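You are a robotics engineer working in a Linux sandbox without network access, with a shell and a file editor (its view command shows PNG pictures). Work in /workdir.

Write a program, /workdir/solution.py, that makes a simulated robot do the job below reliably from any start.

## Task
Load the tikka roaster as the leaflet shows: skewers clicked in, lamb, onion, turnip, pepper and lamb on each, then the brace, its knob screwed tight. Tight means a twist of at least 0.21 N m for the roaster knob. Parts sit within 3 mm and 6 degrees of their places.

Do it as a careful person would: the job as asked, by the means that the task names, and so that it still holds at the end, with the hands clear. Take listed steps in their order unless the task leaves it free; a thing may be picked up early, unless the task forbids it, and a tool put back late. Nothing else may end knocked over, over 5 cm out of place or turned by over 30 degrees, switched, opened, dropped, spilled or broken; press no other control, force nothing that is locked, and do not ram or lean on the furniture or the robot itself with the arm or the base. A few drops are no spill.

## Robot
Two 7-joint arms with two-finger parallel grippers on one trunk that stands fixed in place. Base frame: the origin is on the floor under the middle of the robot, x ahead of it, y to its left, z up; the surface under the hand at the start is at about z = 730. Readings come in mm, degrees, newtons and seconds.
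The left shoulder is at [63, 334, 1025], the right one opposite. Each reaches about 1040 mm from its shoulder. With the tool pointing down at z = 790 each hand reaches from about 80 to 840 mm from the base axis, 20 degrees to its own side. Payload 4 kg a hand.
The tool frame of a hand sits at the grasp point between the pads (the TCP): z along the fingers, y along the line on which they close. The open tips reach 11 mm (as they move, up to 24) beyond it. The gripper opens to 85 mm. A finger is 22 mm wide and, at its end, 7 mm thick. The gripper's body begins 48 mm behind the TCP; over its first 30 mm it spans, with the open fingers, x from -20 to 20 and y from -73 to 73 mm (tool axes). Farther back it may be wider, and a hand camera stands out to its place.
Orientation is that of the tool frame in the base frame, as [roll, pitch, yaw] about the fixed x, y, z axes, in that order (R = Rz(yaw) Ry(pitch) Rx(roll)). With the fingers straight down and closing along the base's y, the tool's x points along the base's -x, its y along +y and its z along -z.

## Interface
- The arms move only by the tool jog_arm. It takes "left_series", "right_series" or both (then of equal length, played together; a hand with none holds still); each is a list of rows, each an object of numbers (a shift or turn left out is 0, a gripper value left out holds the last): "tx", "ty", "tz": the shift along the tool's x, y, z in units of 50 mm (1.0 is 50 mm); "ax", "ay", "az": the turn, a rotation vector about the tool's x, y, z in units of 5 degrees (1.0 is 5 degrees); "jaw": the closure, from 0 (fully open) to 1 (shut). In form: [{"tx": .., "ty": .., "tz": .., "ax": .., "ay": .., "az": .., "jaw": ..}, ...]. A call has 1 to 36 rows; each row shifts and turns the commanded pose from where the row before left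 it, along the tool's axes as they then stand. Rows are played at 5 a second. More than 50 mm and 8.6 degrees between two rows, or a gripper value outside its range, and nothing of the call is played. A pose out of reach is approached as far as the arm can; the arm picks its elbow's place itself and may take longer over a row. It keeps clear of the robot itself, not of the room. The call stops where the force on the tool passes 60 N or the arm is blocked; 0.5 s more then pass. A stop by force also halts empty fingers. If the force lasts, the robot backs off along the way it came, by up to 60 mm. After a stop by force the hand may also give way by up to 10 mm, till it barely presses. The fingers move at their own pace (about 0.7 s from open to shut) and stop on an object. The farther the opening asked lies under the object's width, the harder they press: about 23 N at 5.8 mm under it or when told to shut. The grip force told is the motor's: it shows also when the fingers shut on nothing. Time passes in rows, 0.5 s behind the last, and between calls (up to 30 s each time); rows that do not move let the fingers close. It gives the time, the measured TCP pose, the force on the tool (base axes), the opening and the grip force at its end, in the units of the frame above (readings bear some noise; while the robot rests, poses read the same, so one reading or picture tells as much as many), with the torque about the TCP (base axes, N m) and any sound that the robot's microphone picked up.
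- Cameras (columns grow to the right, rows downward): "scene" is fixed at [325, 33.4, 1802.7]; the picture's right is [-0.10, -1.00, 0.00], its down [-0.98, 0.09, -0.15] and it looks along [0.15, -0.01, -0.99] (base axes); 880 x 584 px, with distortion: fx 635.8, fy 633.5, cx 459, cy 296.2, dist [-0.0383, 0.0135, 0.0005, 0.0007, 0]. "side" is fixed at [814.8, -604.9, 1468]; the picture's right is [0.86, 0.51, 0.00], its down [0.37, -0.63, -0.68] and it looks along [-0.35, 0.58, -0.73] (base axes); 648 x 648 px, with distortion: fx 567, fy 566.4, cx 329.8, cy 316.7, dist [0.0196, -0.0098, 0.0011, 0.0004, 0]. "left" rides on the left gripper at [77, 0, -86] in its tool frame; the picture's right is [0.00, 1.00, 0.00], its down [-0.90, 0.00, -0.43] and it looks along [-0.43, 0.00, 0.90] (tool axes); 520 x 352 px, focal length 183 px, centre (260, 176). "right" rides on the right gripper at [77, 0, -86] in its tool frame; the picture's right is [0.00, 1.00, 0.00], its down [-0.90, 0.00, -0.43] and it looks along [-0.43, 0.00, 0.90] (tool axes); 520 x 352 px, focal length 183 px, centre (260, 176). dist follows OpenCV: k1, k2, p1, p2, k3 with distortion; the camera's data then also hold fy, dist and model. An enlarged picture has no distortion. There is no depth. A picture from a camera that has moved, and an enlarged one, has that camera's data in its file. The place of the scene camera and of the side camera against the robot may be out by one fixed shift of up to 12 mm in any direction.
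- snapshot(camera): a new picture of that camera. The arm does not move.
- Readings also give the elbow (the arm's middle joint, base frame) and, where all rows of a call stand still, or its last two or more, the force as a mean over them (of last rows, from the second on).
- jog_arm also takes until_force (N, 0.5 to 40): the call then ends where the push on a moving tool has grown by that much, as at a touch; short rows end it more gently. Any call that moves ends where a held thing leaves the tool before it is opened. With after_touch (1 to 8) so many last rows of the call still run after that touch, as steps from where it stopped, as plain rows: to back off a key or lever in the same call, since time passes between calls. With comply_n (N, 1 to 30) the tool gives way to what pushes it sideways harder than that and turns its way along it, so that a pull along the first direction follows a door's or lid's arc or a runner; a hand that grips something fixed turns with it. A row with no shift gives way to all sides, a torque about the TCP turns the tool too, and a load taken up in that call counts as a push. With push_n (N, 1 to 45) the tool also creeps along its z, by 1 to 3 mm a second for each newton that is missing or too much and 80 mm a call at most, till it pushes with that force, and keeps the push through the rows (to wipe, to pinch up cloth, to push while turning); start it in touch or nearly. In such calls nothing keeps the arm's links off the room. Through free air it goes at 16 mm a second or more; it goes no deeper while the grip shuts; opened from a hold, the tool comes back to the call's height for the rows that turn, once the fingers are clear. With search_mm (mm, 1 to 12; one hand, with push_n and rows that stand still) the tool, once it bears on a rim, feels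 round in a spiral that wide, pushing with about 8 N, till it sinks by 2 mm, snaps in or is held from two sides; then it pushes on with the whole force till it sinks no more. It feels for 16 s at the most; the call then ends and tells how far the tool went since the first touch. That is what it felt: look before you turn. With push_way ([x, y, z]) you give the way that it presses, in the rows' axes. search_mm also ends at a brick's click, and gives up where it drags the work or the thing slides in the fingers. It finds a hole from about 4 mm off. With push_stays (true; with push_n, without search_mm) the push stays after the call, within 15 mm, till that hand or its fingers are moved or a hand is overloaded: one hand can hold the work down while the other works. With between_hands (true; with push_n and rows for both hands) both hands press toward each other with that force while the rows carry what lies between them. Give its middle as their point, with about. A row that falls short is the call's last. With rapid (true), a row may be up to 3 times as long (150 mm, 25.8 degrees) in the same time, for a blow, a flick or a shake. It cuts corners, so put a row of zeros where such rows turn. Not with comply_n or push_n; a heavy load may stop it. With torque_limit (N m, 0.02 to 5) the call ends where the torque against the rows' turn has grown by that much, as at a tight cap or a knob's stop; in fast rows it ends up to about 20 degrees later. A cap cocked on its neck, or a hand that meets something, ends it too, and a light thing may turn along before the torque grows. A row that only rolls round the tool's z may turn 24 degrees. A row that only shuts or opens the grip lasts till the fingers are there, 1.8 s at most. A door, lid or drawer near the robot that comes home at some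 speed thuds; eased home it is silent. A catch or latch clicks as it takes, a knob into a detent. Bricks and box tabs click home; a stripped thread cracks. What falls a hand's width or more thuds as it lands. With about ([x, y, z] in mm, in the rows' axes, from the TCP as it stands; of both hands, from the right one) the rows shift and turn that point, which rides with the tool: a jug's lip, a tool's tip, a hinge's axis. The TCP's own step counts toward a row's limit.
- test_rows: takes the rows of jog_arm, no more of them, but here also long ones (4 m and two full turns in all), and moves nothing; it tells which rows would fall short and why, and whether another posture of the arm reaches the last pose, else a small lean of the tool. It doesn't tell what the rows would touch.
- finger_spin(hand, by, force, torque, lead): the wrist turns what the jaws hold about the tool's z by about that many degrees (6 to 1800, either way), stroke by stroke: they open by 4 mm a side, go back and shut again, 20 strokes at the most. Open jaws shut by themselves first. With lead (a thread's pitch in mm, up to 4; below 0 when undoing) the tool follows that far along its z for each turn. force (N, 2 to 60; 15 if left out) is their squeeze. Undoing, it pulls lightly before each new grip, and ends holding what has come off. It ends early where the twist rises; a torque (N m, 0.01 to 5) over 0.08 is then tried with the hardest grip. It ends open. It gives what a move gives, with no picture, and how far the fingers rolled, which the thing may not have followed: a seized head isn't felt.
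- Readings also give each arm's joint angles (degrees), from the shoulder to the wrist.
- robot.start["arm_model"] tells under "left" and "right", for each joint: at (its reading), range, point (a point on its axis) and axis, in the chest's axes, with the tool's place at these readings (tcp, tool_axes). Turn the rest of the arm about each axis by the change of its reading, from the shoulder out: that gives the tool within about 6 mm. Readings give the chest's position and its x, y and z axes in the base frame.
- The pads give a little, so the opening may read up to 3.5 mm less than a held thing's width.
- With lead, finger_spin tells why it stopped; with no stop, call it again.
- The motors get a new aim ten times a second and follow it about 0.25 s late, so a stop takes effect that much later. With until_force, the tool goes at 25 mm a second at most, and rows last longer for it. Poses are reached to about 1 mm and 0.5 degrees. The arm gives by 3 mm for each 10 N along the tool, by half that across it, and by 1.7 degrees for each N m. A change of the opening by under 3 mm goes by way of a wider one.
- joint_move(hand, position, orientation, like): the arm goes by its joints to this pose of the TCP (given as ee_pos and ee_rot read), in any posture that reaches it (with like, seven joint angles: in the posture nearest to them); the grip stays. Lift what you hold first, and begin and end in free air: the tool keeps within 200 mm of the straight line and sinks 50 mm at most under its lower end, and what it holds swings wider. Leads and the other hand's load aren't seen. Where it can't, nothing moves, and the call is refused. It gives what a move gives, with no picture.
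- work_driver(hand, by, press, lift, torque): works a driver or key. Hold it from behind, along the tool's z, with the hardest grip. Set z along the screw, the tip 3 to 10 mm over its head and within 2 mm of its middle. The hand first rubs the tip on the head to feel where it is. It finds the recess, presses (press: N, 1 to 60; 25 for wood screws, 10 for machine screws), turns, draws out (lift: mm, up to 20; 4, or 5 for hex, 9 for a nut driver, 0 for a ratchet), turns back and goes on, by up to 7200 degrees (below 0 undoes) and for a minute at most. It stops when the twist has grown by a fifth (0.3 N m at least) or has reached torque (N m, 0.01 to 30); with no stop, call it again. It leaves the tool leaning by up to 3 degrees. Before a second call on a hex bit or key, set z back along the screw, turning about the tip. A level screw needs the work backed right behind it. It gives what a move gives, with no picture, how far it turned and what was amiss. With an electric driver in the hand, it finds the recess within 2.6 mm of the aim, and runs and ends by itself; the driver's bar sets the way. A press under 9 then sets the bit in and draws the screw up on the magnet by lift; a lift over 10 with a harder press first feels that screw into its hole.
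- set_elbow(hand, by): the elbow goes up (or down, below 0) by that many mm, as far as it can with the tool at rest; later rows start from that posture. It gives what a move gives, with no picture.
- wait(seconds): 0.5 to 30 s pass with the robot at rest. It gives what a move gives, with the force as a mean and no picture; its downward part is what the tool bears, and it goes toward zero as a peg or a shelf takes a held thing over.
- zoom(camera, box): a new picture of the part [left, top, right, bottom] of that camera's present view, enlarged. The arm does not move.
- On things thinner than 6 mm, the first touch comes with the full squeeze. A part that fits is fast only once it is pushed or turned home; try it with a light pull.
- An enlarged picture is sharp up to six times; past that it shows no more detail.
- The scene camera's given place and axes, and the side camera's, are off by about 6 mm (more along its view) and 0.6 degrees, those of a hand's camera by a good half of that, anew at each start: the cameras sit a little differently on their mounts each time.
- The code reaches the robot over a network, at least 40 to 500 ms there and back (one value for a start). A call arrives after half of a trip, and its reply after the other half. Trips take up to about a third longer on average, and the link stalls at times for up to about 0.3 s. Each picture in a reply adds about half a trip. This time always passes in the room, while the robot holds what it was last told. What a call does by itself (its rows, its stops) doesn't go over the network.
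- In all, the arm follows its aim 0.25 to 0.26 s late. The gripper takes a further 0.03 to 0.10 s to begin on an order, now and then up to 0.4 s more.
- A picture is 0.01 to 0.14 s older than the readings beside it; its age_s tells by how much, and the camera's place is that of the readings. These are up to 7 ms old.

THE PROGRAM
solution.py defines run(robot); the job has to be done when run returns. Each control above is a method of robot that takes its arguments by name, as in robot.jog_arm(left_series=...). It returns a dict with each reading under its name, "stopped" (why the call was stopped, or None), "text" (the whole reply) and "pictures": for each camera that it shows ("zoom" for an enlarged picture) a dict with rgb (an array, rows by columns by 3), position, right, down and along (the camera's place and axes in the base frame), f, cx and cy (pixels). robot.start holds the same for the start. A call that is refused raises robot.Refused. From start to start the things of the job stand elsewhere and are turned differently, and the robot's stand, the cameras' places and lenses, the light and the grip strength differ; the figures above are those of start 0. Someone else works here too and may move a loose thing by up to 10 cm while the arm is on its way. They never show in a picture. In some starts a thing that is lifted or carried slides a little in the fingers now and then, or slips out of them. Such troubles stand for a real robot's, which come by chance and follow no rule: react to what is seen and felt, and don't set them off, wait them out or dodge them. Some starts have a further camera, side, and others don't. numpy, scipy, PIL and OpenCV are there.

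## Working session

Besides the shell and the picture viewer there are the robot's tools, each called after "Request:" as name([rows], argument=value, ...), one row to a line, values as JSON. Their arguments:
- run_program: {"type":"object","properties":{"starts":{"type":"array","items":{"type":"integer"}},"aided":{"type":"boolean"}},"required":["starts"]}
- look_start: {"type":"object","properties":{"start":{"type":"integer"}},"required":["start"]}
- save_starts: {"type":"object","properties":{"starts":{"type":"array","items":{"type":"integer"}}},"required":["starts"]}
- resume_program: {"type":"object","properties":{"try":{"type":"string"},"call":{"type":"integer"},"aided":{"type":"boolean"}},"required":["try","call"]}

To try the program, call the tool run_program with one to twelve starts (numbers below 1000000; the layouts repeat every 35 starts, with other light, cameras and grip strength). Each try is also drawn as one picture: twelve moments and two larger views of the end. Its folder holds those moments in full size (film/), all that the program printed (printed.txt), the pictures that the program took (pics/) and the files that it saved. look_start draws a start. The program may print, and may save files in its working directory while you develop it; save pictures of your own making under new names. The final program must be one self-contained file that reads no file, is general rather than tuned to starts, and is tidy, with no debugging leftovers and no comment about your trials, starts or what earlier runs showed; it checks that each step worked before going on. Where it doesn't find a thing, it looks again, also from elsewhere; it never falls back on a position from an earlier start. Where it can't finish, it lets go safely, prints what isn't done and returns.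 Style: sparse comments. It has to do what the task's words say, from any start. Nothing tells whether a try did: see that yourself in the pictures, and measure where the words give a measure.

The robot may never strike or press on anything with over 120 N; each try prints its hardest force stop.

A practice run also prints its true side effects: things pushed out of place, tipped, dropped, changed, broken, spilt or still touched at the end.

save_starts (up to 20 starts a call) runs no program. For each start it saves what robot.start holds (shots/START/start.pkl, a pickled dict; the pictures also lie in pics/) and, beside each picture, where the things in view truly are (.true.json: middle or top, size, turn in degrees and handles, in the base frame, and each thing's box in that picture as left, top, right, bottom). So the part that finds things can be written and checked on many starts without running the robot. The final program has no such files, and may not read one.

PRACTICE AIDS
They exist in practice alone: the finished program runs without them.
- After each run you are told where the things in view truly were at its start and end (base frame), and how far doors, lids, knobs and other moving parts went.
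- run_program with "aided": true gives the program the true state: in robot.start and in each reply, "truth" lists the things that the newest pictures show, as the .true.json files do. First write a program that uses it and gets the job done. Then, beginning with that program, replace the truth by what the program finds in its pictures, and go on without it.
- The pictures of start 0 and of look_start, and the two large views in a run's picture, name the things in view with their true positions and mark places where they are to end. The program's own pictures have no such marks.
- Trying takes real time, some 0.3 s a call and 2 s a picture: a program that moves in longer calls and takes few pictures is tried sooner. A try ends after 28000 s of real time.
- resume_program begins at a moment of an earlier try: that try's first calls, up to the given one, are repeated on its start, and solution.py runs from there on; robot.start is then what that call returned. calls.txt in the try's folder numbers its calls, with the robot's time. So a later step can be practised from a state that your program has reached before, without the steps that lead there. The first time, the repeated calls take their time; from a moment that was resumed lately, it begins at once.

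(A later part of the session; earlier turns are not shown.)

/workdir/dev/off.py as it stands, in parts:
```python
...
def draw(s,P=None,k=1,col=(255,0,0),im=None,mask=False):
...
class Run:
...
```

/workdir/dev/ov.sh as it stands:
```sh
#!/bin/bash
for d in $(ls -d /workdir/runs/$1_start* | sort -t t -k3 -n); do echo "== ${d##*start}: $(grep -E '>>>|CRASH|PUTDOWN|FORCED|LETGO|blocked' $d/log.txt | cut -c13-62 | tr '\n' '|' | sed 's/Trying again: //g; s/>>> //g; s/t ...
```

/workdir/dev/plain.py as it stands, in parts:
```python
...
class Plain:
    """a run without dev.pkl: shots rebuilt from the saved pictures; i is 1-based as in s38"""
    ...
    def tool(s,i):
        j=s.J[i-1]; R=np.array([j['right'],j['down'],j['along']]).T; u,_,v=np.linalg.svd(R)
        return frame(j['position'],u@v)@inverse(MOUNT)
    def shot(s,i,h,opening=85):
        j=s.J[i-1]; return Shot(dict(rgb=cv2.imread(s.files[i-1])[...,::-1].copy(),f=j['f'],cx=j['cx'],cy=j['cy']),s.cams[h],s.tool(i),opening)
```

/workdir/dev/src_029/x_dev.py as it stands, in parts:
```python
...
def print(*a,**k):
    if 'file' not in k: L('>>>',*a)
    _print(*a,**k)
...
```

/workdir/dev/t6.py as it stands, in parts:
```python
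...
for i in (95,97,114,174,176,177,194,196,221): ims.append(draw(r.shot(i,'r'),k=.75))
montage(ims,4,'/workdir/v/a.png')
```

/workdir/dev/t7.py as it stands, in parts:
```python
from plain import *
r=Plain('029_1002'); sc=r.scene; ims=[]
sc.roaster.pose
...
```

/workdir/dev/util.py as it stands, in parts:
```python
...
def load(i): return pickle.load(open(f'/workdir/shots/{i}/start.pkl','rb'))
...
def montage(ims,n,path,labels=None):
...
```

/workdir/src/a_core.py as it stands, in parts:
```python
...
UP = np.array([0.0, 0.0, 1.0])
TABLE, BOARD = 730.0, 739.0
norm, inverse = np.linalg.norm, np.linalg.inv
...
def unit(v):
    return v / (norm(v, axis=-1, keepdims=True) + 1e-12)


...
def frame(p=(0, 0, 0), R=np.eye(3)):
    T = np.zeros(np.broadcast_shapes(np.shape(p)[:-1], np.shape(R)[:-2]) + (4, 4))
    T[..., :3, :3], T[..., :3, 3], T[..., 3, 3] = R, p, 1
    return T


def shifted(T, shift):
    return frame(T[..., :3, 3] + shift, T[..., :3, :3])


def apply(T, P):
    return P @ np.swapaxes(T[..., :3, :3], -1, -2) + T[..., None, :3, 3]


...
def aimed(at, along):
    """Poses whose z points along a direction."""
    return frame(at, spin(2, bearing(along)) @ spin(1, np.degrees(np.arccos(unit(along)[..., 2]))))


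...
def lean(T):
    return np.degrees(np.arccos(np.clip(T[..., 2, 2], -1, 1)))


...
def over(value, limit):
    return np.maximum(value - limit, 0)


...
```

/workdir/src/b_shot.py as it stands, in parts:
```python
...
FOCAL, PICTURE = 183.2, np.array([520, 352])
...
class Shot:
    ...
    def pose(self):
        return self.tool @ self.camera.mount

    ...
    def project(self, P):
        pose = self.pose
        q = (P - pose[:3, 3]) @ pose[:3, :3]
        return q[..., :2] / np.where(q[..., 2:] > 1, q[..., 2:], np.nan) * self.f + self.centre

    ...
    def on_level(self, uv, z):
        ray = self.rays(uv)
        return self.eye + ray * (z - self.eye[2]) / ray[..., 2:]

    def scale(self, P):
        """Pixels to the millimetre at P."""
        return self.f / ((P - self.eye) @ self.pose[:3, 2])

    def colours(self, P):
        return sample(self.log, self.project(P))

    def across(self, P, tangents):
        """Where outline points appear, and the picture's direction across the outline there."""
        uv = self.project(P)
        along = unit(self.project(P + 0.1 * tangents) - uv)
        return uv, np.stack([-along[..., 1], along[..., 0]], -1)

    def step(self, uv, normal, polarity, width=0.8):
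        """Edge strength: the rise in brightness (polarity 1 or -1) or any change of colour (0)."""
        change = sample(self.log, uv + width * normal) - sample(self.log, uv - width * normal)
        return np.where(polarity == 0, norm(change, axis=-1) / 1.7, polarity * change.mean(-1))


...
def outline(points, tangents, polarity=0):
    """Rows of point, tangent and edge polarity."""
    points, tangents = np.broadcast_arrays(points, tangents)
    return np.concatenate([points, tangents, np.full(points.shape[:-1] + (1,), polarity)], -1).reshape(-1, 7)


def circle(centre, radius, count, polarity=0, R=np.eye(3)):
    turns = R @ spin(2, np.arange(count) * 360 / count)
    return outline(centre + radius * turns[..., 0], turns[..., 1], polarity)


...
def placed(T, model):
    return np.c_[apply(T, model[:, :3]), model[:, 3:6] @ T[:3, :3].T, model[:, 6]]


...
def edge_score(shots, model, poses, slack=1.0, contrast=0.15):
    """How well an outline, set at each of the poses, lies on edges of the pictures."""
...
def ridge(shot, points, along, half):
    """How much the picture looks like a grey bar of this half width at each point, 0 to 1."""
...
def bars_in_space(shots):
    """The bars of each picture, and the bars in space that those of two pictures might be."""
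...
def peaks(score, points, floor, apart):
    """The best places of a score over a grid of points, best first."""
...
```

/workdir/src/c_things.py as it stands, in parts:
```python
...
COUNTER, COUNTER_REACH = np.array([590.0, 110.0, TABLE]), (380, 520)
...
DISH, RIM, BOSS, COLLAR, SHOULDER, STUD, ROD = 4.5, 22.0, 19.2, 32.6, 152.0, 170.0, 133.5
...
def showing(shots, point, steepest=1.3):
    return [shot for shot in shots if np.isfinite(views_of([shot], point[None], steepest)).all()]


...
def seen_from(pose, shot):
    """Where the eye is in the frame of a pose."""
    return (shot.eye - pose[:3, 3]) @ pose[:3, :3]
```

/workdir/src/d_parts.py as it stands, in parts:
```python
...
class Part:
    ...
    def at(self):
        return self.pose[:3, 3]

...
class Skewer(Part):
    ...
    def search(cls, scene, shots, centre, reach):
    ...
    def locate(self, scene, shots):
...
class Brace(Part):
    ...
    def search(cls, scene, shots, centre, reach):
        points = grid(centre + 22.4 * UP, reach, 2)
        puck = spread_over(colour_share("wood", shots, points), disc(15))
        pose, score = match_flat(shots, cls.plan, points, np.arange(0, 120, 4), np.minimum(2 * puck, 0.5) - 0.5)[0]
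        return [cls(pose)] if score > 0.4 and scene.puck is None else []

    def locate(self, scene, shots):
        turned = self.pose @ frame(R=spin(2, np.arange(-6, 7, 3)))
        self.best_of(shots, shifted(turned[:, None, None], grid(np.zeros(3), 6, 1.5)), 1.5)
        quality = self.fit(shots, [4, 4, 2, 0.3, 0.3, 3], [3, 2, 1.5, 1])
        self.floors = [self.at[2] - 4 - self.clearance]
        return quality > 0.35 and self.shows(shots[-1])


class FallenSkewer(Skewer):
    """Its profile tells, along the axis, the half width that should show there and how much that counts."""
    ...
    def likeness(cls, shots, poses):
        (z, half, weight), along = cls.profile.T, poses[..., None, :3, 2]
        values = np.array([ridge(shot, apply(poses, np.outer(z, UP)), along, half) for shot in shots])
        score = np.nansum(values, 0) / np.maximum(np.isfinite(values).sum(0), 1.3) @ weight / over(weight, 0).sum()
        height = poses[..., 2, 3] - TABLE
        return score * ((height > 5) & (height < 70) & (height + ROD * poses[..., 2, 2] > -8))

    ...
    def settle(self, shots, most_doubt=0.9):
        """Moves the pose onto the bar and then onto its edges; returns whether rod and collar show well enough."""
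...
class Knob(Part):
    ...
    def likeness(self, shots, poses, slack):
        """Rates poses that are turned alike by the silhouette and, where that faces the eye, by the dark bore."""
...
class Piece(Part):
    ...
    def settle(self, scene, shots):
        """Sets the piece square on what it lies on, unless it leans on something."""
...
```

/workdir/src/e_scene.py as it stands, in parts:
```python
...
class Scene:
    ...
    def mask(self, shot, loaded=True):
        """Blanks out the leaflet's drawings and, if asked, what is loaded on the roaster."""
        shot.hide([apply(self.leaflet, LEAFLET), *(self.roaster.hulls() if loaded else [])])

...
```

```bash
cd /workdir/dev; grep -n "^def ridge" -A22 ../src/b_shot.py; grep -n "^def edge_score" -A22 ../src/b_shot.py; grep -n "^def climb" -A16 ../src/*.py | cut -d- -f3-; cat > t8.py <<'EOF'
from plain import *
r=Plain('029_1002'); sc=r.scene; ims=[]; sc.roaster.stacks=[None,[],[]]
def parts(p,shots):
    rate=lambda part: np.array([edge_score([s],p.outline(seen_from(p.pose,s))[part],p.pose,0.45,0.06) for s in shots])
    return 'rod',rate(slice(34)),'collar',rate(slice(34,None)),'like %.2f'%p.likeness(shots,p.pose)
sh=[r.shot(130+k,'r') for k in range(4)]
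p=sc.search(Skewer,sh,np.array([420,-200,730.]),230)[0]; print(p.pose[:3,3],p.pose[:3,2],parts(p,sh))
for s in sh: ims.append(draw(s,placed(p.pose,p.outline(seen_from(p.pose,s)))))
sh=[r.shot(174,'r',70),r.shot(176,'r',70)]
print(p.locate(sc,sh),p.pose[:3,3],p.pose[:3,2],p.doubt,parts(p,sh))
sh.append(r.shot(177,'r',20))
print(p.locate(sc,sh),p.pose[:3,3],p.pose[:3,2],p.doubt,parts(p,sh))
print(r.tool(177))
for s in sh: ims.append(draw(s,placed(p.pose,p.outline(seen_from(p.pose,s)))))
ims.append(draw(r.shot(180,'r')))
montage(ims,4,'/workdir/v/a.png')
EOF
python t8.py
```

```text
243:def ridge(shot, points, along, half):
244-    """How much the picture looks like a grey bar of this half width at each point, 0 to 1."""
245-    side = unit(np.cross(along, points - shot.eye))[..., None, :]
246-    offsets = np.multiply.outer(half, [-1, -0.65, 0, 0.65, 1]) + [-2, 0, 0, 0, 2]
247-    seen = shot.colours(points[..., None, :] + offsets[..., None] * side)
248-    left, inner, right = seen[..., :1, :], seen[..., 1:-1, :], seen[..., -1:, :]
249-    contrast = np.minimum(norm(inner - left, axis=-1), norm(inner - right, axis=-1)).mean(-1)
250-    contrast = over(contrast, 0.4 * norm(left - right, axis=-1)[..., 0] + 0.02)
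251-    return np.tanh(contrast / 0.15) * (1 - np.tanh(over(np.ptp(inner.mean(-2), axis=-1), 0.2) / 0.1))
252-
253-
254-def bars(shot):
255-    """The ends of thin grey bars in a picture, as if they lay on the counter."""
256-    blue = np.clip(200 + 90 * np.nan_to_num(shot.log[..., 2]), 0, 255).astype(np.uint8)
257-    ends = shot.on_level(cv2.createLineSegmentDetector().detect(blue)[0].reshape(-1, 2, 2) + 0.5, TABLE + 15)
258-    ends = ends[norm(ends[:, 1] - ends[:, 0], axis=-1) > 14]
259-    along = unit(ends[:, 1] - ends[:, 0])[:, None, None]
260-    ends = ends[:, None] + np.arange(-3, 3.1, 0.75)[:, None, None] * np.cross(along, UP)
261-    score = np.nan_to_num(ridge(shot, np.linspace(ends[:, :, 0], ends[:, :, 1], 8, axis=2), along, 2.8)).mean(-1)
262-    best = np.argsort(-score.max(1))[:min(25, np.sum(score.max(1) > 0.35))]
263-    return ends[best, score[best].argmax(1)]
264-
265-
186:def edge_score(shots, model, poses, slack=1.0, contrast=0.15):
187-    """How well an outline, set at each of the poses, lies on edges of the pictures."""
188-    total = count = 0
189-    model = model[np.isfinite(model[:, 0])]
190-    for shot in shots:
191-        P, tangents = apply(poses, model[:, :3]), model[:, 3:6] @ np.swapaxes(poses[..., :3, :3], -1, -2)
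192-        uv, normal = shot.across(P, tangents)
193-        strength = shot.step(uv, normal, model[:, 6], np.maximum(slack * shot.scale(P), 0.8)[..., None])
194-        total = total + np.nansum(np.tanh(strength / contrast), -1)
195-        count = count + np.isfinite(strength).sum(-1)
196-    return total / np.maximum(count, 0.5 * len(model))
197-
198-
199-def find_edges(shot, model, reach):
200-    """For each outline point the strongest edge within reach (mm) across it; NaN where there is none."""
201-    uv, normal = shot.across(model[:, :3], model[:, 3:6])
202-    scale = shot.scale(model[:, :3])[:, None]
203-    offsets = np.linspace(-1, 1, 25) * np.maximum(reach * scale, 1.5)
204-    strength = shot.step(uv[:, None] + offsets[..., None] * normal[:, None], normal[:, None], model[:, 6:])
205-    seen = np.isfinite(strength).all(1)
206-    strength, i = np.nan_to_num(strength), np.arange(len(uv))
207-    peak = strength.argmax(1)
208-    j = np.clip(peak, 1, 23)
../src/a_core.py:92:def climb(rate, spread):
    """The best-rated parameters round zero, by sampling ever closer to the best so far."""
    random, middle, spread = np.random.default_rng(0), np.zeros(len(spread)), np.diag(np.square(spread))
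    for _ in range(8):
        tries = random.multivariate_normal(middle, spread, 200)
        best = tries[np.argsort(-rate(tries))[:20]]
        middle, spread = best.mean(0), (best - middle).T @ (best - middle) / len(best)
    return middle


class Kinematics:
    UPPER, FORE, HAND = 420.8, 314.4, 309.5
    SWIVELS = np.arange(-60, 61, 10.0)

    def __init__(self, side, chest):
        self.side = side
        self.shoulder = np.array(chest) + [60, 330 * side, 0]
[ 463.67 -235.9   749.36] [-0.81  0.58 -0.12] ('rod', array([0.86, 0.91, 0.9 , 0.82]), 'collar', array([0.87, 0.85, 0.89, 0.88]), 'like 0.42')
True [ 471.58 -235.34  761.63] [-0.8   0.53 -0.27] 0.9249341019794555 ('rod', array([0.85, 0.84]), 'collar', array([0.79, 0.76]), 'like 0.52')
True [ 471.75 -235.21  758.87] [-0.82  0.55 -0.18] 0.8989742149554374 ('rod', array([0.8 , 0.82, 0.83]), 'collar', array([0.75, 0.76, 0.82]), 'like 0.51')
[[   0.49   -0.67    0.56  395.4 ]
 [  -0.36   -0.74   -0.57 -169.07]
 [   0.79    0.08   -0.61  861.25]
 [   0.      0.      0.      1.  ]]
```

View /workdir/v/a.png

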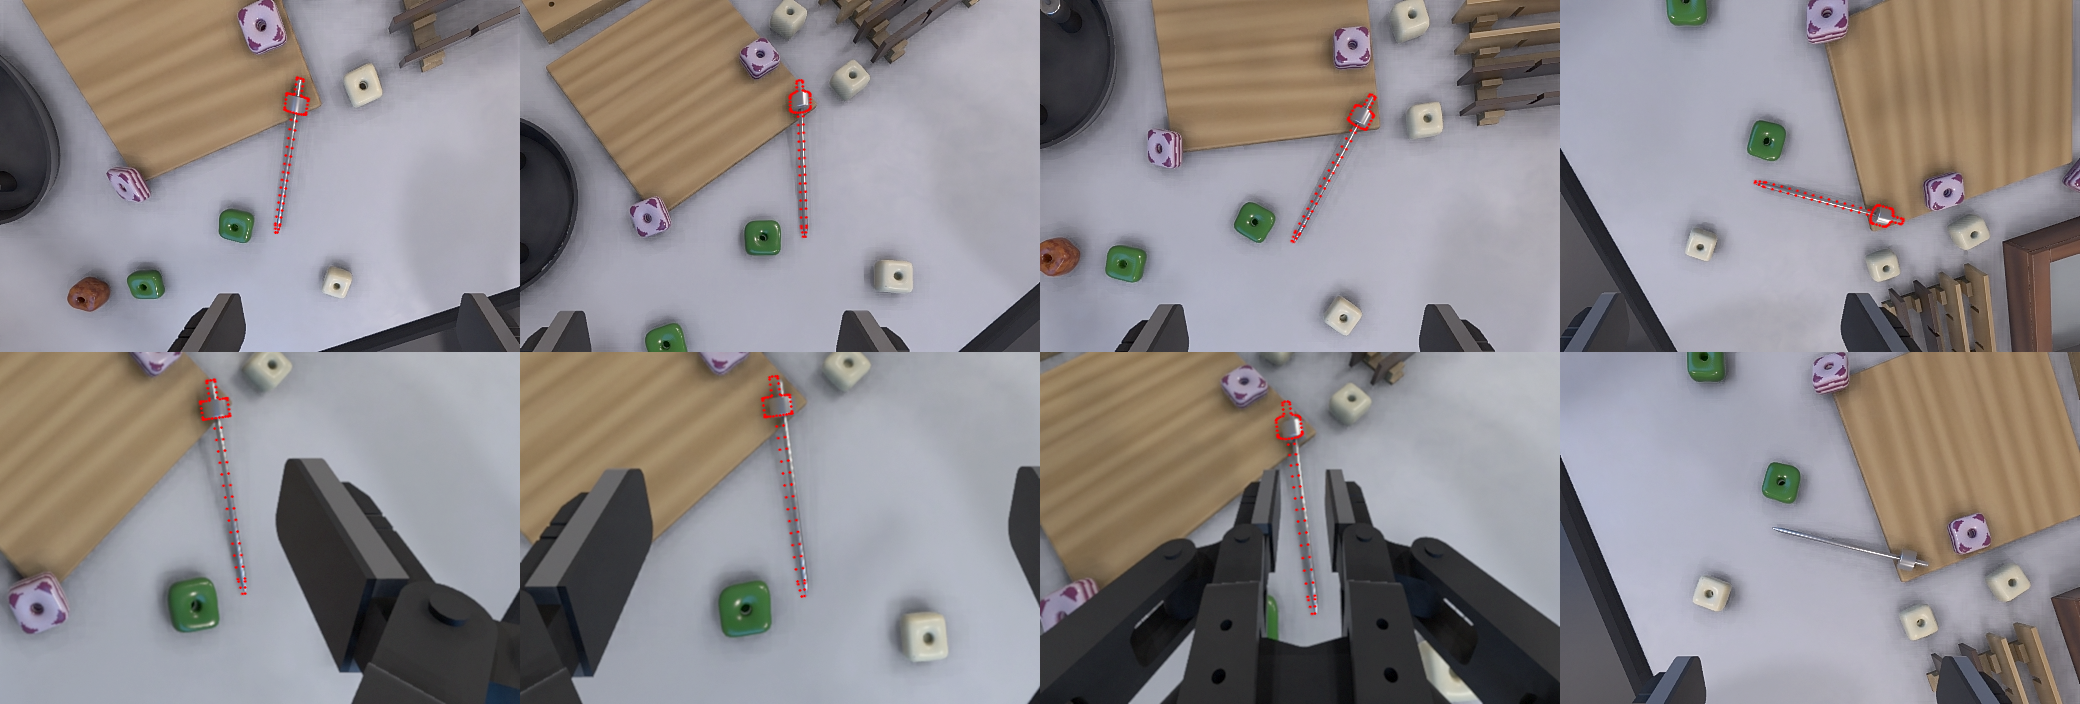

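```bash
cd /workdir/dev; for f in s34.py s36.py; do echo "--- $f"; cat $f; done; cd ..; grep -c "CHOOSE FallenSkewer" runs/02[0-8]*/log.txt | grep -v ":0" | sed 's/runs\///; s/\/log.txt//; s/start//' | tr '\n' ' '
```

```text
--- s34.py
from off import *
import sys
ims=[]
for a in sys.argv[1:]:
    n,pics=a.split(':'); r=Run(n)
    for i in map(int,pics.split(',')):
        s=r.shot(i); im=draw(s,None,1)
        for e in r.EV:
            if e['name'] in('locate','follow') and e['shots'][-1]==i:
                p=KINDS[e['kind']](e['after']); draw(s,placed(p.pose,p.outline(seen_from(p.pose,s)))[::2],1,im=im)
        cv2.putText(im,'%s %d'%(n,i),(2,14),0,.5,(255,255,0)); ims.append(im)
montage(ims,3,'/workdir/v/a.png')
--- s36.py
from off import *
ims=[]
for a in sys.argv[2:]:
    n,pics=a.split(':'); r=Run(n)
    for i in map(int,pics.split(',')):
        s=r.shot(i); im=draw(s,None,1)
        cv2.putText(im,'%s %d'%(n,i),(2,14),0,.5,(255,255,0)); ims.append(im)
montage(ims,int(sys.argv[1]),'/workdir/v/a.png')
020_0:6 020_1:6 020_10:4 020_11:9 020_12:4 020_13:5 020_2:3 020_3:5 020_4:4 020_5:4 020_6:3 020_8:6 022_10:3 022_22:3 023_0:1 023_11:1 023_13:1 023_2:1 023_3:1 023_4:1 023_5:1 023_6:1 024_0:3 024_14:1 024_15:1 024_2:7 024_3:7 024_5:1 024_6:6 024_9:2 025_1:1 025_10:1 025_12:1 025_17:1 025_18:1 025_19:1 025_2:1 025_3:1 025_5:1 025_8:1 025_9:1 028_38:2 
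```

```bash
cd /workdir/dev; cat > u1.py <<'EOF'
# candidates of the fallen-skewer search with labels
from plain import *
from multiprocessing import Pool
def cands(shots,centre,reach):
    cls=FallenSkewer
    ends=bars_in_space(shots); ends=ends[(np.abs(ends.mean(1)-centre)[:,:2]<reach).all(1)]
    if not len(ends): return []
    along=unit(ends[:,1:]-ends[:,:1])
    seen=[ridge(shot,np.linspace(ends[:,0],ends[:,1],5,axis=1),along,2.5) for shot in shots]
    ends=ends[np.argsort(-np.nan_to_num(np.nanmean(seen,(0,2))))[:80]]; ends=np.r_[ends,ends[:,::-1]]
    poses=aimed(ends.mean(1),ends[:,1]-ends[:,0])[:,None]@frame(np.outer(np.arange(-130,0,4),UP))
    scores=cls.likeness(shots,poses); poses=poses[np.arange(len(poses)),scores.argmax(1)]
    found=[cls(aimed(at[:3],at[3:])) for at,_ in peaks(scores.max(1),np.c_[poses[:,:3,3],poses[:,:3,2]],0.25,15)[:8]]
    return [p for p in found if p.settle(showing(shots,p.middle,2),1.3)]
def sets(name):
    if name=='029_1002':
        r=Plain(name); sc=r.scene; sc.roaster.stacks=[None,[],[]]; truth=[aimed(np.array([463.7,-235.9,749.4]),np.array([-.81,.58,-.12]))]
        for i in (55,67,83,102,115,134,150,162,182,197,209,222):
            sh=[r.shot(i+k,'rl'[k//6]) for k in range(12) if k%3]
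            for s in sh: sc.mask(s)
            yield ('S',i),sh,COUNTER,COUNTER_REACH,truth,sc.roaster.at
        for i in (79,98,130,146,178):
            sh=[r.shot(i+k,'r') for k in range(4)]
            for s in sh: sc.mask(s)
            yield ('L',i),sh,sh[2].on_level(PICTURE/2,TABLE),230,truth,sc.roaster.at
        return
    r=Run(name); log=open(r.d+'/log.txt').read().splitlines(); good=[]; last=None
    for l in log:
        if 'locate skewer True' in l: last=int(l.split('pic ')[1])
        if 'grasp skewer' in l and 3<float(l.split(' w ')[1].split()[0])<8 and last is not None: good.append(last)
    truth=[e['after'] for e in r.EV if e['name']=='locate' and e['kind']=='FallenSkewer' and e['shots'][-1] in good]
    ro=[e['after'] for e in r.EV if e['name']=='cal'][-1][:3,3]
    n=len(r.SH); k=0
    for e in r.EV:
        if e['name']=='again' and e['kind']=='Skewer' and k<4: k+=1; yield ('L',e['shots'][0]),[r.shot(i) for i in e['shots']],np.r_[e['point'][:2],TABLE],230,truth,ro
    S=[i for i in range(12,n-11) if [r.SH[i+k]['f']<190 for k in range(12)]==[True,False,False]*4 and r.SH[i]['hand']=='right' and r.SH[i+6]['hand']=='left']
    for i in S[:3]: yield ('S',i),[r.shot(i+k) for k in range(12) if k%3],COUNTER,COUNTER_REACH,truth,ro
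def work(name):
    out=[]
    for key,sh,c,reach,truth,ro in sets(name):
        out.append((name,key,[(p.pose,p.doubt) for p in cands(sh,c,reach)],truth,ro))
    return out
NAMES='029_1002 020_0 020_1 020_10 020_11 020_12 020_13 020_2 020_3 020_4 020_5 020_6 020_8 022_10 022_22 023_0 023_11 023_13 023_2 023_3 023_4 023_5 023_6 024_0 024_14 024_15 024_2 024_3 024_5 024_6 024_9 025_1 025_10 025_12 025_17 025_18 025_19 025_2 025_3 025_5 025_8 025_9 028_38'.split()
if __name__=='__main__':
    with Pool(2) as P: R=sum(P.map(work,NAMES,1),[])
    pickle.dump(R,open('u1.pkl','wb')); print(len(R),sum(len(x[2]) for x in R))
EOF
export OMP_NUM_THREADS=1 OPENBLAS_NUM_THREADS=1; time python u1.py
```

```text
168 869
real	7m8.618s
user	13m5.454s
sys	0m42.127s
```

```bash
cd /workdir/dev; cat > u2.py <<'EOF'
from u1 import *
R=pickle.load(open('u1.pkl','rb')); by={}
for x in R: by.setdefault(x[0],{})[x[1]]=x
def label(T,truth):
    m=apply(T,(55*UP)[None])[0]; best=None
    for U in truth:
        d=m-apply(U,(55*UP)[None])[0]
        if norm(d)<12 and T[:3,2]@U[:3,2]>0.96: return 1
        if norm(d)<90: best=-1
    return best or 0
def feats(p,shots):
    shots=showing(shots,p.middle,2)
    rate=lambda part,sl=0.45: np.array([edge_score([s],p.outline(seen_from(p.pose,s))[part],p.pose,sl,0.06) for s in shots])
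    rod,col=rate(slice(34)),rate(slice(34,None))
    # the same outline a little aside
    def off(part):
        v=[]
        for s in shots:
            side=unit(np.cross(p.pose[:3,2],p.middle-s.eye)); poses=shifted(p.pose,np.outer([-9,-7,7,9],side))
            v.append(edge_score([s],p.outline(seen_from(p.pose,s))[part],poses,0.45,0.06).mean())
        return np.mean(v)
    inner=[]; rodc=[]
    for s in shots:
        side=unit(np.cross(p.pose[:3,2],p.at-s.eye))
        P=(apply(p.pose,np.outer([-3,-7,-11],UP))[:,None]+np.outer([-7,-3.5,0,3.5,7],side)).reshape(-1,3)
        inner.append(s.colours(P)); rodc.append(s.colours(apply(p.pose,np.outer(np.arange(8,122,4),UP))))
    inner,rodc=np.array(inner),np.array(rodc)
    sat=lambda c: np.nanmean(np.ptp(c,axis=-1)>0.25,where=np.isfinite(c[...,0]))
    ends=apply(p.pose,np.outer([-28,ROD],UP))[:,2]-TABLE
    return dict(rod=rod.mean(),col=col.mean(),like=float(p.likeness(shots,p.pose)),rodmin=rod.min(),colmin=col.min(),rodoff=off(slice(34)),coloff=off(slice(34,None)),
        sat=sat(inner),rsat=sat(rodc),light=np.nanmean(inner),rlight=np.nanmean(rodc),n=len(shots),top=ends.max(),low=ends.min())
def work(name):
    out=[]
    for key,sh,c,reach,truth,ro in sets(name):
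        for T,d in by[name][key][2]:
            p=FallenSkewer(T); f=feats(p,sh); f.update(name=name,key=key,T=T,doubt=d,label=label(T,truth),dist=norm((p.at-ro)[:2]),lean=lean(T))
            s=min(showing(sh,p.middle,2),key=lambda s:norm(s.project(p.middle)-PICTURE/2)); uv=s.project(p.middle); k=130/(190*s.scale(p.middle))
            im=cv2.warpAffine(gam(s.rgb),np.array([[k,0,65-k*uv[0]],[0,k,65-k*uv[1]]]),(130,130),flags=cv2.INTER_AREA)
            for q in s.project(apply(T,np.outer([-40,ROD+10],UP))): cv2.circle(im,tuple(np.int32(np.nan_to_num((q-uv)*k+65))),2,(255,0,0),-1)
            f['im']=im; out.append(f)
    return out
if __name__=='__main__':
    with Pool(2) as P: F=sum(P.map(work,NAMES,1),[])
    pickle.dump(F,open('u2.pkl','wb'))
    for lab in (1,0,-1):
        G=[f for f in F if f['label']==lab and f['doubt']<1.0]; print(lab,len(G))
        for k in 'doubt rod col like rodmin colmin rodoff coloff sat rsat light rlight top low'.split(): print('  ',k,np.nanpercentile([f[k] for f in G],[2,10,50,90,98]))
EOF
export OMP_NUM_THREADS=1 OPENBLAS_NUM_THREADS=1; time python u2.py
```

```text
1 82
   doubt [0.28 0.38 0.56 0.88 0.95]
   rod [0.85 0.87 0.94 0.99 1.  ]
   col [0.66 0.77 0.9  0.98 0.99]
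   like [0.   0.38 0.71 0.87 0.96]
   rodmin [0.72 0.81 0.91 0.98 1.  ]
   colmin [0.   0.72 0.86 0.98 0.98]
   rodoff [0.4  0.44 0.54 0.62 0.67]
   coloff [0.48 0.55 0.64 0.74 0.77]
   sat [0.   0.   0.03 0.17 0.34]
   rsat [0.   0.   0.   0.08 0.17]
   light [-0.72 -0.66 -0.49 -0.32 -0.25]
   rlight [-0.7  -0.58 -0.41 -0.17 -0.02]
   top [ 8.05 10.05 21.83 47.26 54.98]
   low [-9.04 -7.1   9.99 14.48 21.93]
0 145
   doubt [0.38 0.44 0.84 0.98 0.99]
   rod [0.8  0.85 0.93 0.97 0.99]
   col [0.57 0.62 0.81 0.98 0.99]
   like [0.   0.23 0.48 0.8  0.84]
   rodmin [0.56 0.75 0.9  0.96 0.99]
   colmin [0.43 0.55 0.75 0.97 0.99]
   rodoff [0.26 0.37 0.52 0.62 0.66]
   coloff [0.45 0.49 0.56 0.68 0.72]
   sat [0.   0.   0.04 0.45 1.  ]
   rsat [0.   0.   0.03 0.24 0.57]
   light [-1.66 -1.17 -0.57 -0.29 -0.1 ]
   rlight [-1.64 -1.06 -0.68 -0.3  -0.16]
   top [  6.16  10.06  47.35 168.92 179.14]
   low [-22.1   -5.84   6.    21.86  38.5 ]
-1 104
   doubt [0.28 0.42 0.83 0.97 0.99]
   rod [0.77 0.85 0.94 0.99 1.  ]
   col [0.52 0.63 0.78 0.97 0.99]
   like [0.   0.34 0.56 0.88 0.96]
   rodmin [0.54 0.72 0.91 0.98 1.  ]
   colmin [0.14 0.48 0.72 0.95 0.98]
   rodoff [0.39 0.48 0.6  0.71 0.75]
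   coloff [0.38 0.5  0.62 0.73 0.78]
   sat [0.   0.   0.   0.6  0.78]
   rsat [0.   0.   0.   0.11 0.28]
   light [-1.72 -1.58 -0.68 -0.38 -0.07]
   rlight [-1.48 -1.03 -0.57 -0.31 -0.11]
   top [  6.46  11.47  23.41  40.67 145.28]
   low [-14.18  -5.68   6.88  18.6   24.52]
real	0m45.012s
user	1m20.043s
sys	0m3.011s
```

```bash
cd /workdir/dev; cat > u3.py <<'EOF'
from off import *
F=pickle.load(open('u2.pkl','rb'))
G=[(i,f) for i,f in enumerate(F) if f['label']!=1 and f['doubt']<0.92 and f['lean']>=7]
G.sort(key=lambda g:g[1]['doubt']); print(len(G)); ims=[]
for i,f in G:
    im=f['im'].copy(); cv2.putText(im,'%d'%i,(1,11),0,.42,(255,255,0)); cv2.putText(im,'%.2f t%d'%(f['doubt'],f['top']),(1,127),0,.42,(0,255,255) if f['label'] else (255,255,0)); ims.append(im)
montage(ims,14,'/workdir/v/a.png')
EOF
python u3.py
```

```text
141
```

View /workdir/v/a.png

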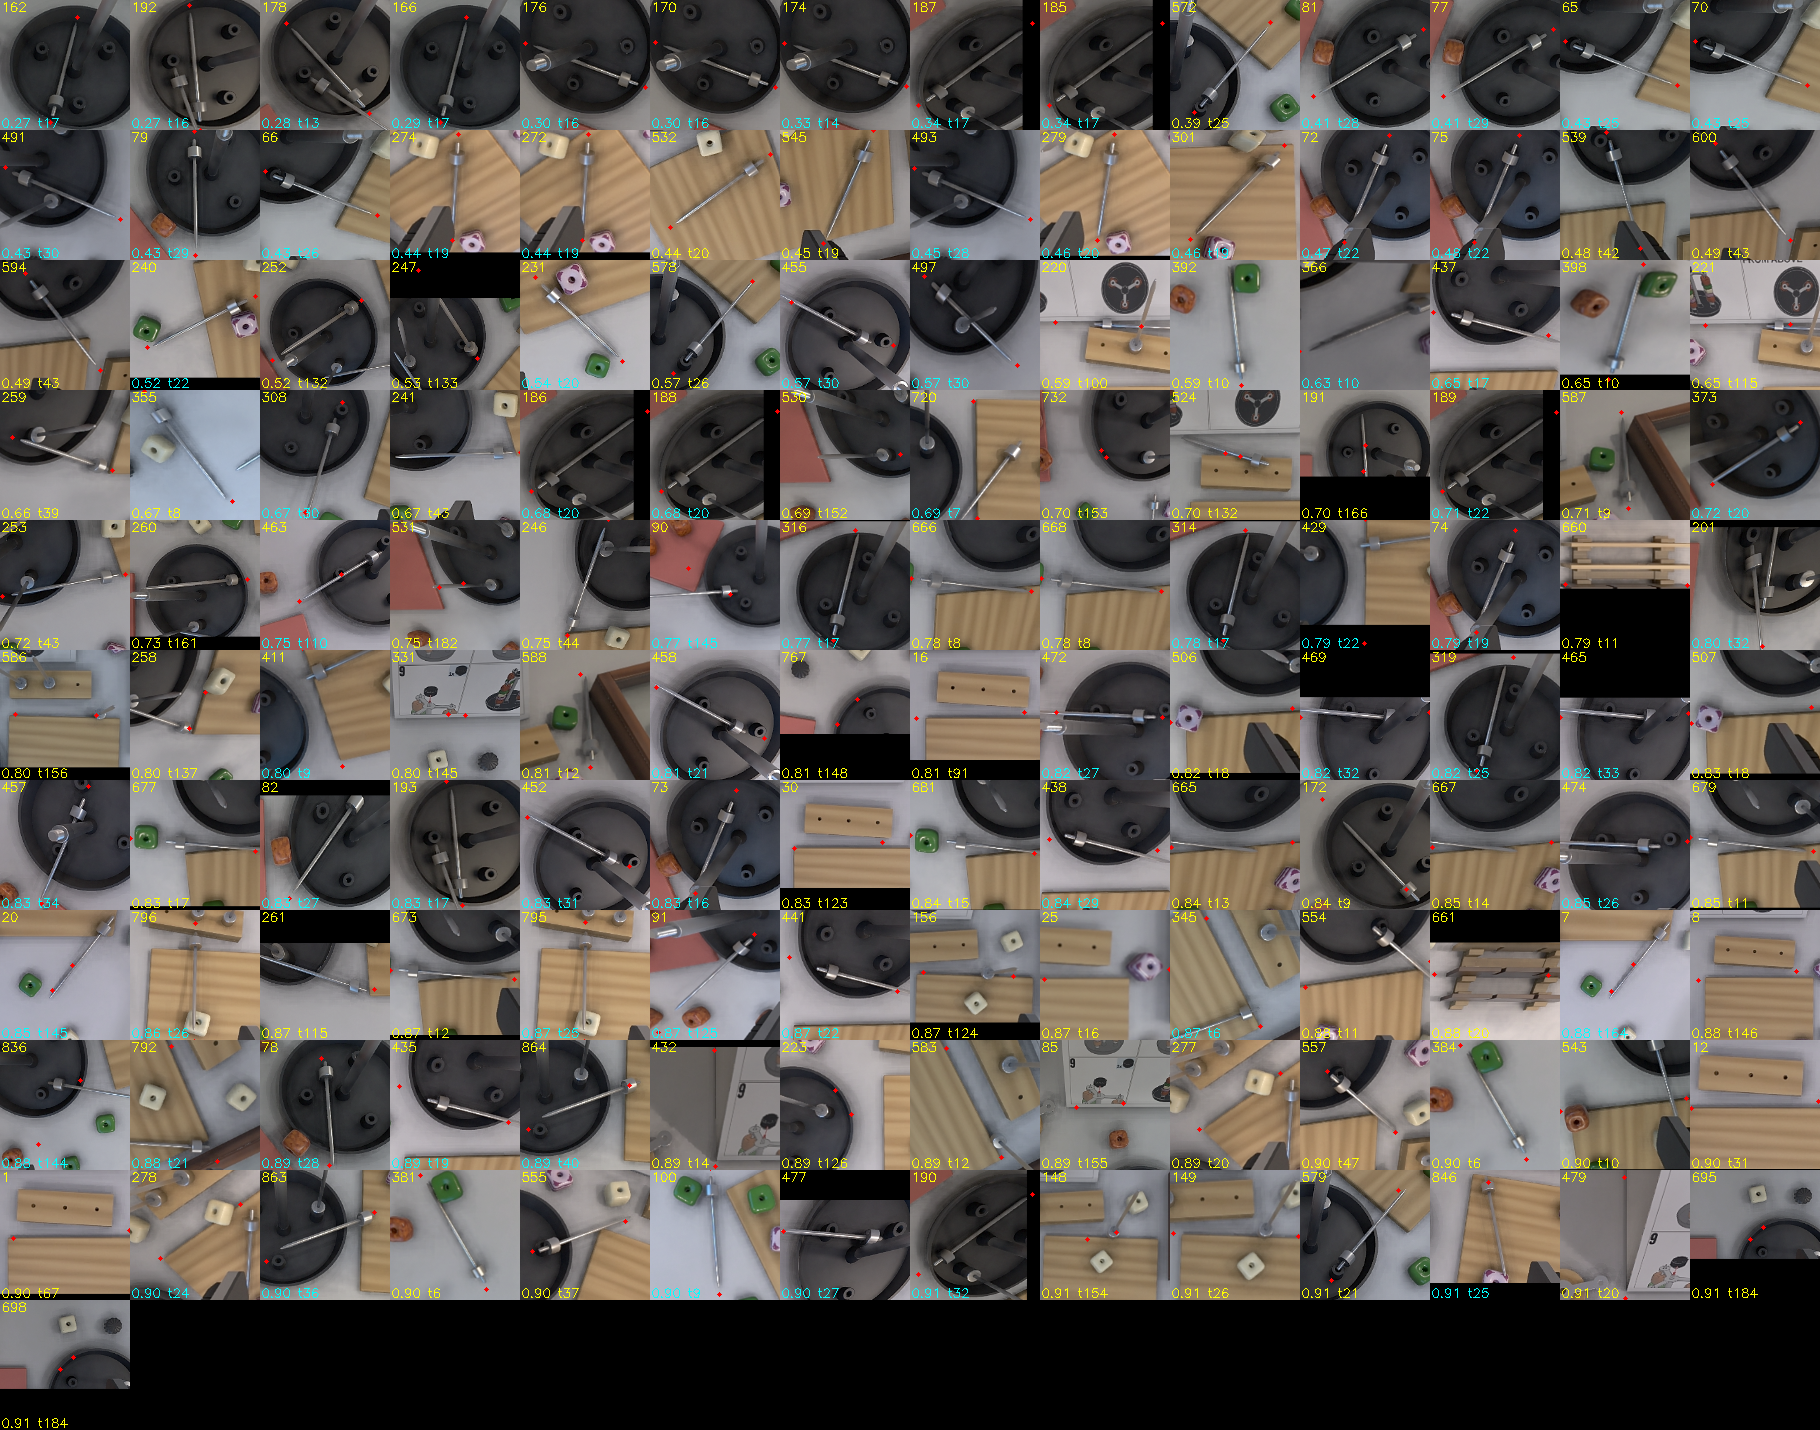

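```bash
cd /workdir/dev; cat > u4.py <<'EOF'
from u1 import *
F=pickle.load(open('u2.pkl','rb'))
def extra(p,shots):
    shots=showing(shots,p.middle,2); f={}
    def directed(s,m):
        m=placed(p.pose,m[np.isfinite(m[:,0])]); uv,n=s.across(m[:,:3],m[:,3:6]); w=np.maximum(0.45*s.scale(m[:,:3]),0.8)[:,None]
        a=s.step(uv,n,0*m[:,6],w); b=s.step(uv,n[:,::-1]*[1,-1],0*m[:,6],w)
        return np.nansum(np.tanh(over(a,b)/0.06))/max(np.isfinite(a+b).sum(),0.5*len(m))
    for k,part in (('rod',slice(34)),('col',slice(34,None))):
        f[k+'15']=np.mean([edge_score([s],p.outline(seen_from(p.pose,s))[part],p.pose,0.45,0.15) for s in shots])
        f[k+'dir']=np.mean([directed(s,p.outline(seen_from(p.pose,s))[part]) for s in shots])
    (z,half,weight),along=p.profile.T,p.pose[None,:3,2]
    v=np.array([ridge(s,apply(p.pose,np.outer(z,UP)),along,half) for s in shots]); v=np.nansum(v,0)/np.maximum(np.isfinite(v).sum(0),1.3)
    f['rrod']=v[:15].mean(); f['rtip']=v[15:18].mean()-v[18:21].mean(); f['rcol']=v[21:25].mean(); f['rpin']=v[25]-v[26]
    return f
def work(name):
    out={}
    for key,sh,c,reach,truth,ro in sets(name):
        for i,f in enumerate(F):
            if f['name']==name and f['key']==key: out[i]=extra(FallenSkewer(f['T']),sh)
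    return out
if __name__=='__main__':
    with Pool(2) as P:
        for o in P.map(work,NAMES,1):
            for i,e in o.items(): F[i].update(e)
    pickle.dump(F,open('u4.pkl','wb'))
EOF
cat > u5.py <<'EOF'
from off import *
from scipy.optimize import minimize
F=pickle.load(open('u4.pkl','rb'))
TRUE=[162,192,178,166,176,170,174,187,185,572,81,77,65,70,491,79,66,274,272,532,545,493,279,301,72,75,539,600,594,240,252,247,231,578,455,497,392,366,437,398,259,355,308,241,587,253,246,666,668,588,677,681,679,673,557,555,579]
UNK=[220,221,796,795,846,554,384,381,100,530,472,524,531,732]
for i,f in enumerate(F):
    f['y']=1 if f['label']==1 or i in TRUE else None if i in UNK or f['lean']<7 or (f['doubt']>=0.92 and f['label']==-1) else 0
    f['steep']=float(7<f['lean']<70); f['sat']=np.nan_to_num(f['sat']); f['rsat']=np.nan_to_num(f['rsat'])
G=[f for f in F if f['y'] is not None and f['doubt']<1.1]; y=np.array([f['y'] for f in G]); print(len(G),y.sum())
def fit(keys):
    X=np.array([[f[k] for k in keys]+[1] for f in G])
    w=minimize(lambda w:np.logaddexp(0,-(2*y-1)*(X@w)).sum()+0.01*w[:-1]@w[:-1],np.zeros(X.shape[1])).x; s=X@w
    print(keys,w.round(1),'loss %.0f'%np.logaddexp(0,-(2*y-1)*s).sum(),'miss',(s[y==1]<0).sum(),'false',(s[y==0]>0).sum()); return w
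if __name__=='__main__':
  for keys in (['doubt'],['doubt','steep'],['rod','col','like','steep'],['rod15','col15','like','steep'],['roddir','coldir','like','steep'],['roddir','coldir','steep'],['coldir','like','steep'],['rod','col','like','steep','sat','rsat'],['roddir','coldir','like','steep','sat','rsat'],['rod','col','rrod','rtip','rcol','rpin','steep'],['roddir','coldir','rrod','rtip','rcol','rpin','steep'],['rod','col','like','steep','rodoff','coloff'],['rod','col','like','steep','light','rlight']): fit(keys)
EOF
export OMP_NUM_THREADS=1 OPENBLAS_NUM_THREADS=1; python u4.py; python u5.py
```

```text
335 147
['doubt'] [-11.1   8.8] loss 116 miss 33 false 12
['doubt', 'steep'] [-11.   -1.8   8.9] loss 110 miss 29 false 12
['rod', 'col', 'like', 'steep'] [  7.3  16.9   3.5  -2.4 -21.5] loss 97 miss 26 false 14
['rod15', 'col15', 'like', 'steep'] [ 2.2 11.5  3.  -2.6 -9.5] loss 112 miss 33 false 19
['roddir', 'coldir', 'like', 'steep'] [  2.6  16.9   2.8  -3.  -11.3] loss 90 miss 27 false 13
['roddir', 'coldir', 'steep'] [  3.6  16.8  -3.1 -11. ] loss 96 miss 27 false 11
['coldir', 'like', 'steep'] [16.9  3.  -3.2 -9.3] loss 91 miss 25 false 13
['rod', 'col', 'like', 'steep', 'sat', 'rsat'] [  7.7  17.1   2.6  -2.4  -0.5  -7.2 -21.1] loss 89 miss 22 false 15
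['roddir', 'coldir', 'like', 'steep', 'sat', 'rsat'] [  3.   16.8   2.2  -2.8  -0.   -8.3 -11. ] loss 83 miss 20 false 12
['rod', 'col', 'rrod', 'rtip', 'rcol', 'rpin', 'steep'] [  2.1  17.    3.9   3.   -0.2   4.   -2.  -19.2] loss 68 miss 17 false 10
['roddir', 'coldir', 'rrod', 'rtip', 'rcol', 'rpin', 'steep'] [  0.4  15.9   3.2   2.3  -0.1   4.   -2.5 -11.1] loss 67 miss 17 false 11
['rod', 'col', 'like', 'steep', 'rodoff', 'coloff'] [  7.3  17.8   3.4  -2.4   0.2  -1.9 -21.1] loss 96 miss 25 false 16
['rod', 'col', 'like', 'steep', 'light', 'rlight'] [  8.7  15.8   4.3  -2.1   1.2   5.4 -18.3] loss 68 miss 15 false 7
```

```bash
cd /workdir/dev; cat > u6.py <<'EOF'
from u5 import *
for f in F:
    f['dark']=over(-0.5,f['rlight']); f['prof']=(f['rrod']+f['rtip']+f['rpin'])/3
for keys in (['col','rrod','rtip','rpin','steep'],['col','prof','steep'],['col','prof','steep','rlight'],['col','prof','steep','dark'],['coldir','prof','steep','dark'],['rod','col','prof','steep','dark'],['rod','col','prof','steep','dark','rsat'],['rod','col','like','steep','dark'],['rod','col','rrod','rtip','rpin','steep','dark']): w=fit(keys)
EOF
python u6.py
```

```text
335 147
['col', 'rrod', 'rtip', 'rpin', 'steep'] [ 16.8   4.    3.1   3.9  -2.1 -17.2] loss 68 miss 16 false 11
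['col', 'prof', 'steep'] [ 16.5  10.6  -2.1 -16.8] loss 69 miss 16 false 10
['col', 'prof', 'steep', 'rlight'] [ 14.5   9.   -1.5   3.7 -12.7] loss 62 miss 13 false 11
['col', 'prof', 'steep', 'dark'] [ 15.    9.1  -1.7  -5.4 -14.5] loss 62 miss 13 false 13
['coldir', 'prof', 'steep', 'dark'] [14.4  7.4 -2.3 -5.5 -8.8] loss 61 miss 12 false 10
['rod', 'col', 'prof', 'steep', 'dark'] [  4.6  15.2   8.6  -1.5  -5.8 -18.6] loss 61 miss 11 false 9
['rod', 'col', 'prof', 'steep', 'dark', 'rsat'] [  5.1  15.2   7.6  -1.3  -6.1  -5.  -18.4] loss 59 miss 10 false 11
['rod', 'col', 'like', 'steep', 'dark'] [ 10.2  15.8   3.5  -1.9  -9.1 -22.2] loss 71 miss 18 false 9
['rod', 'col', 'rrod', 'rtip', 'rpin', 'steep', 'dark'] [  4.6  15.4   3.2   2.6   3.2  -1.4  -5.7 -18.9] loss 60 miss 11 false 10
```

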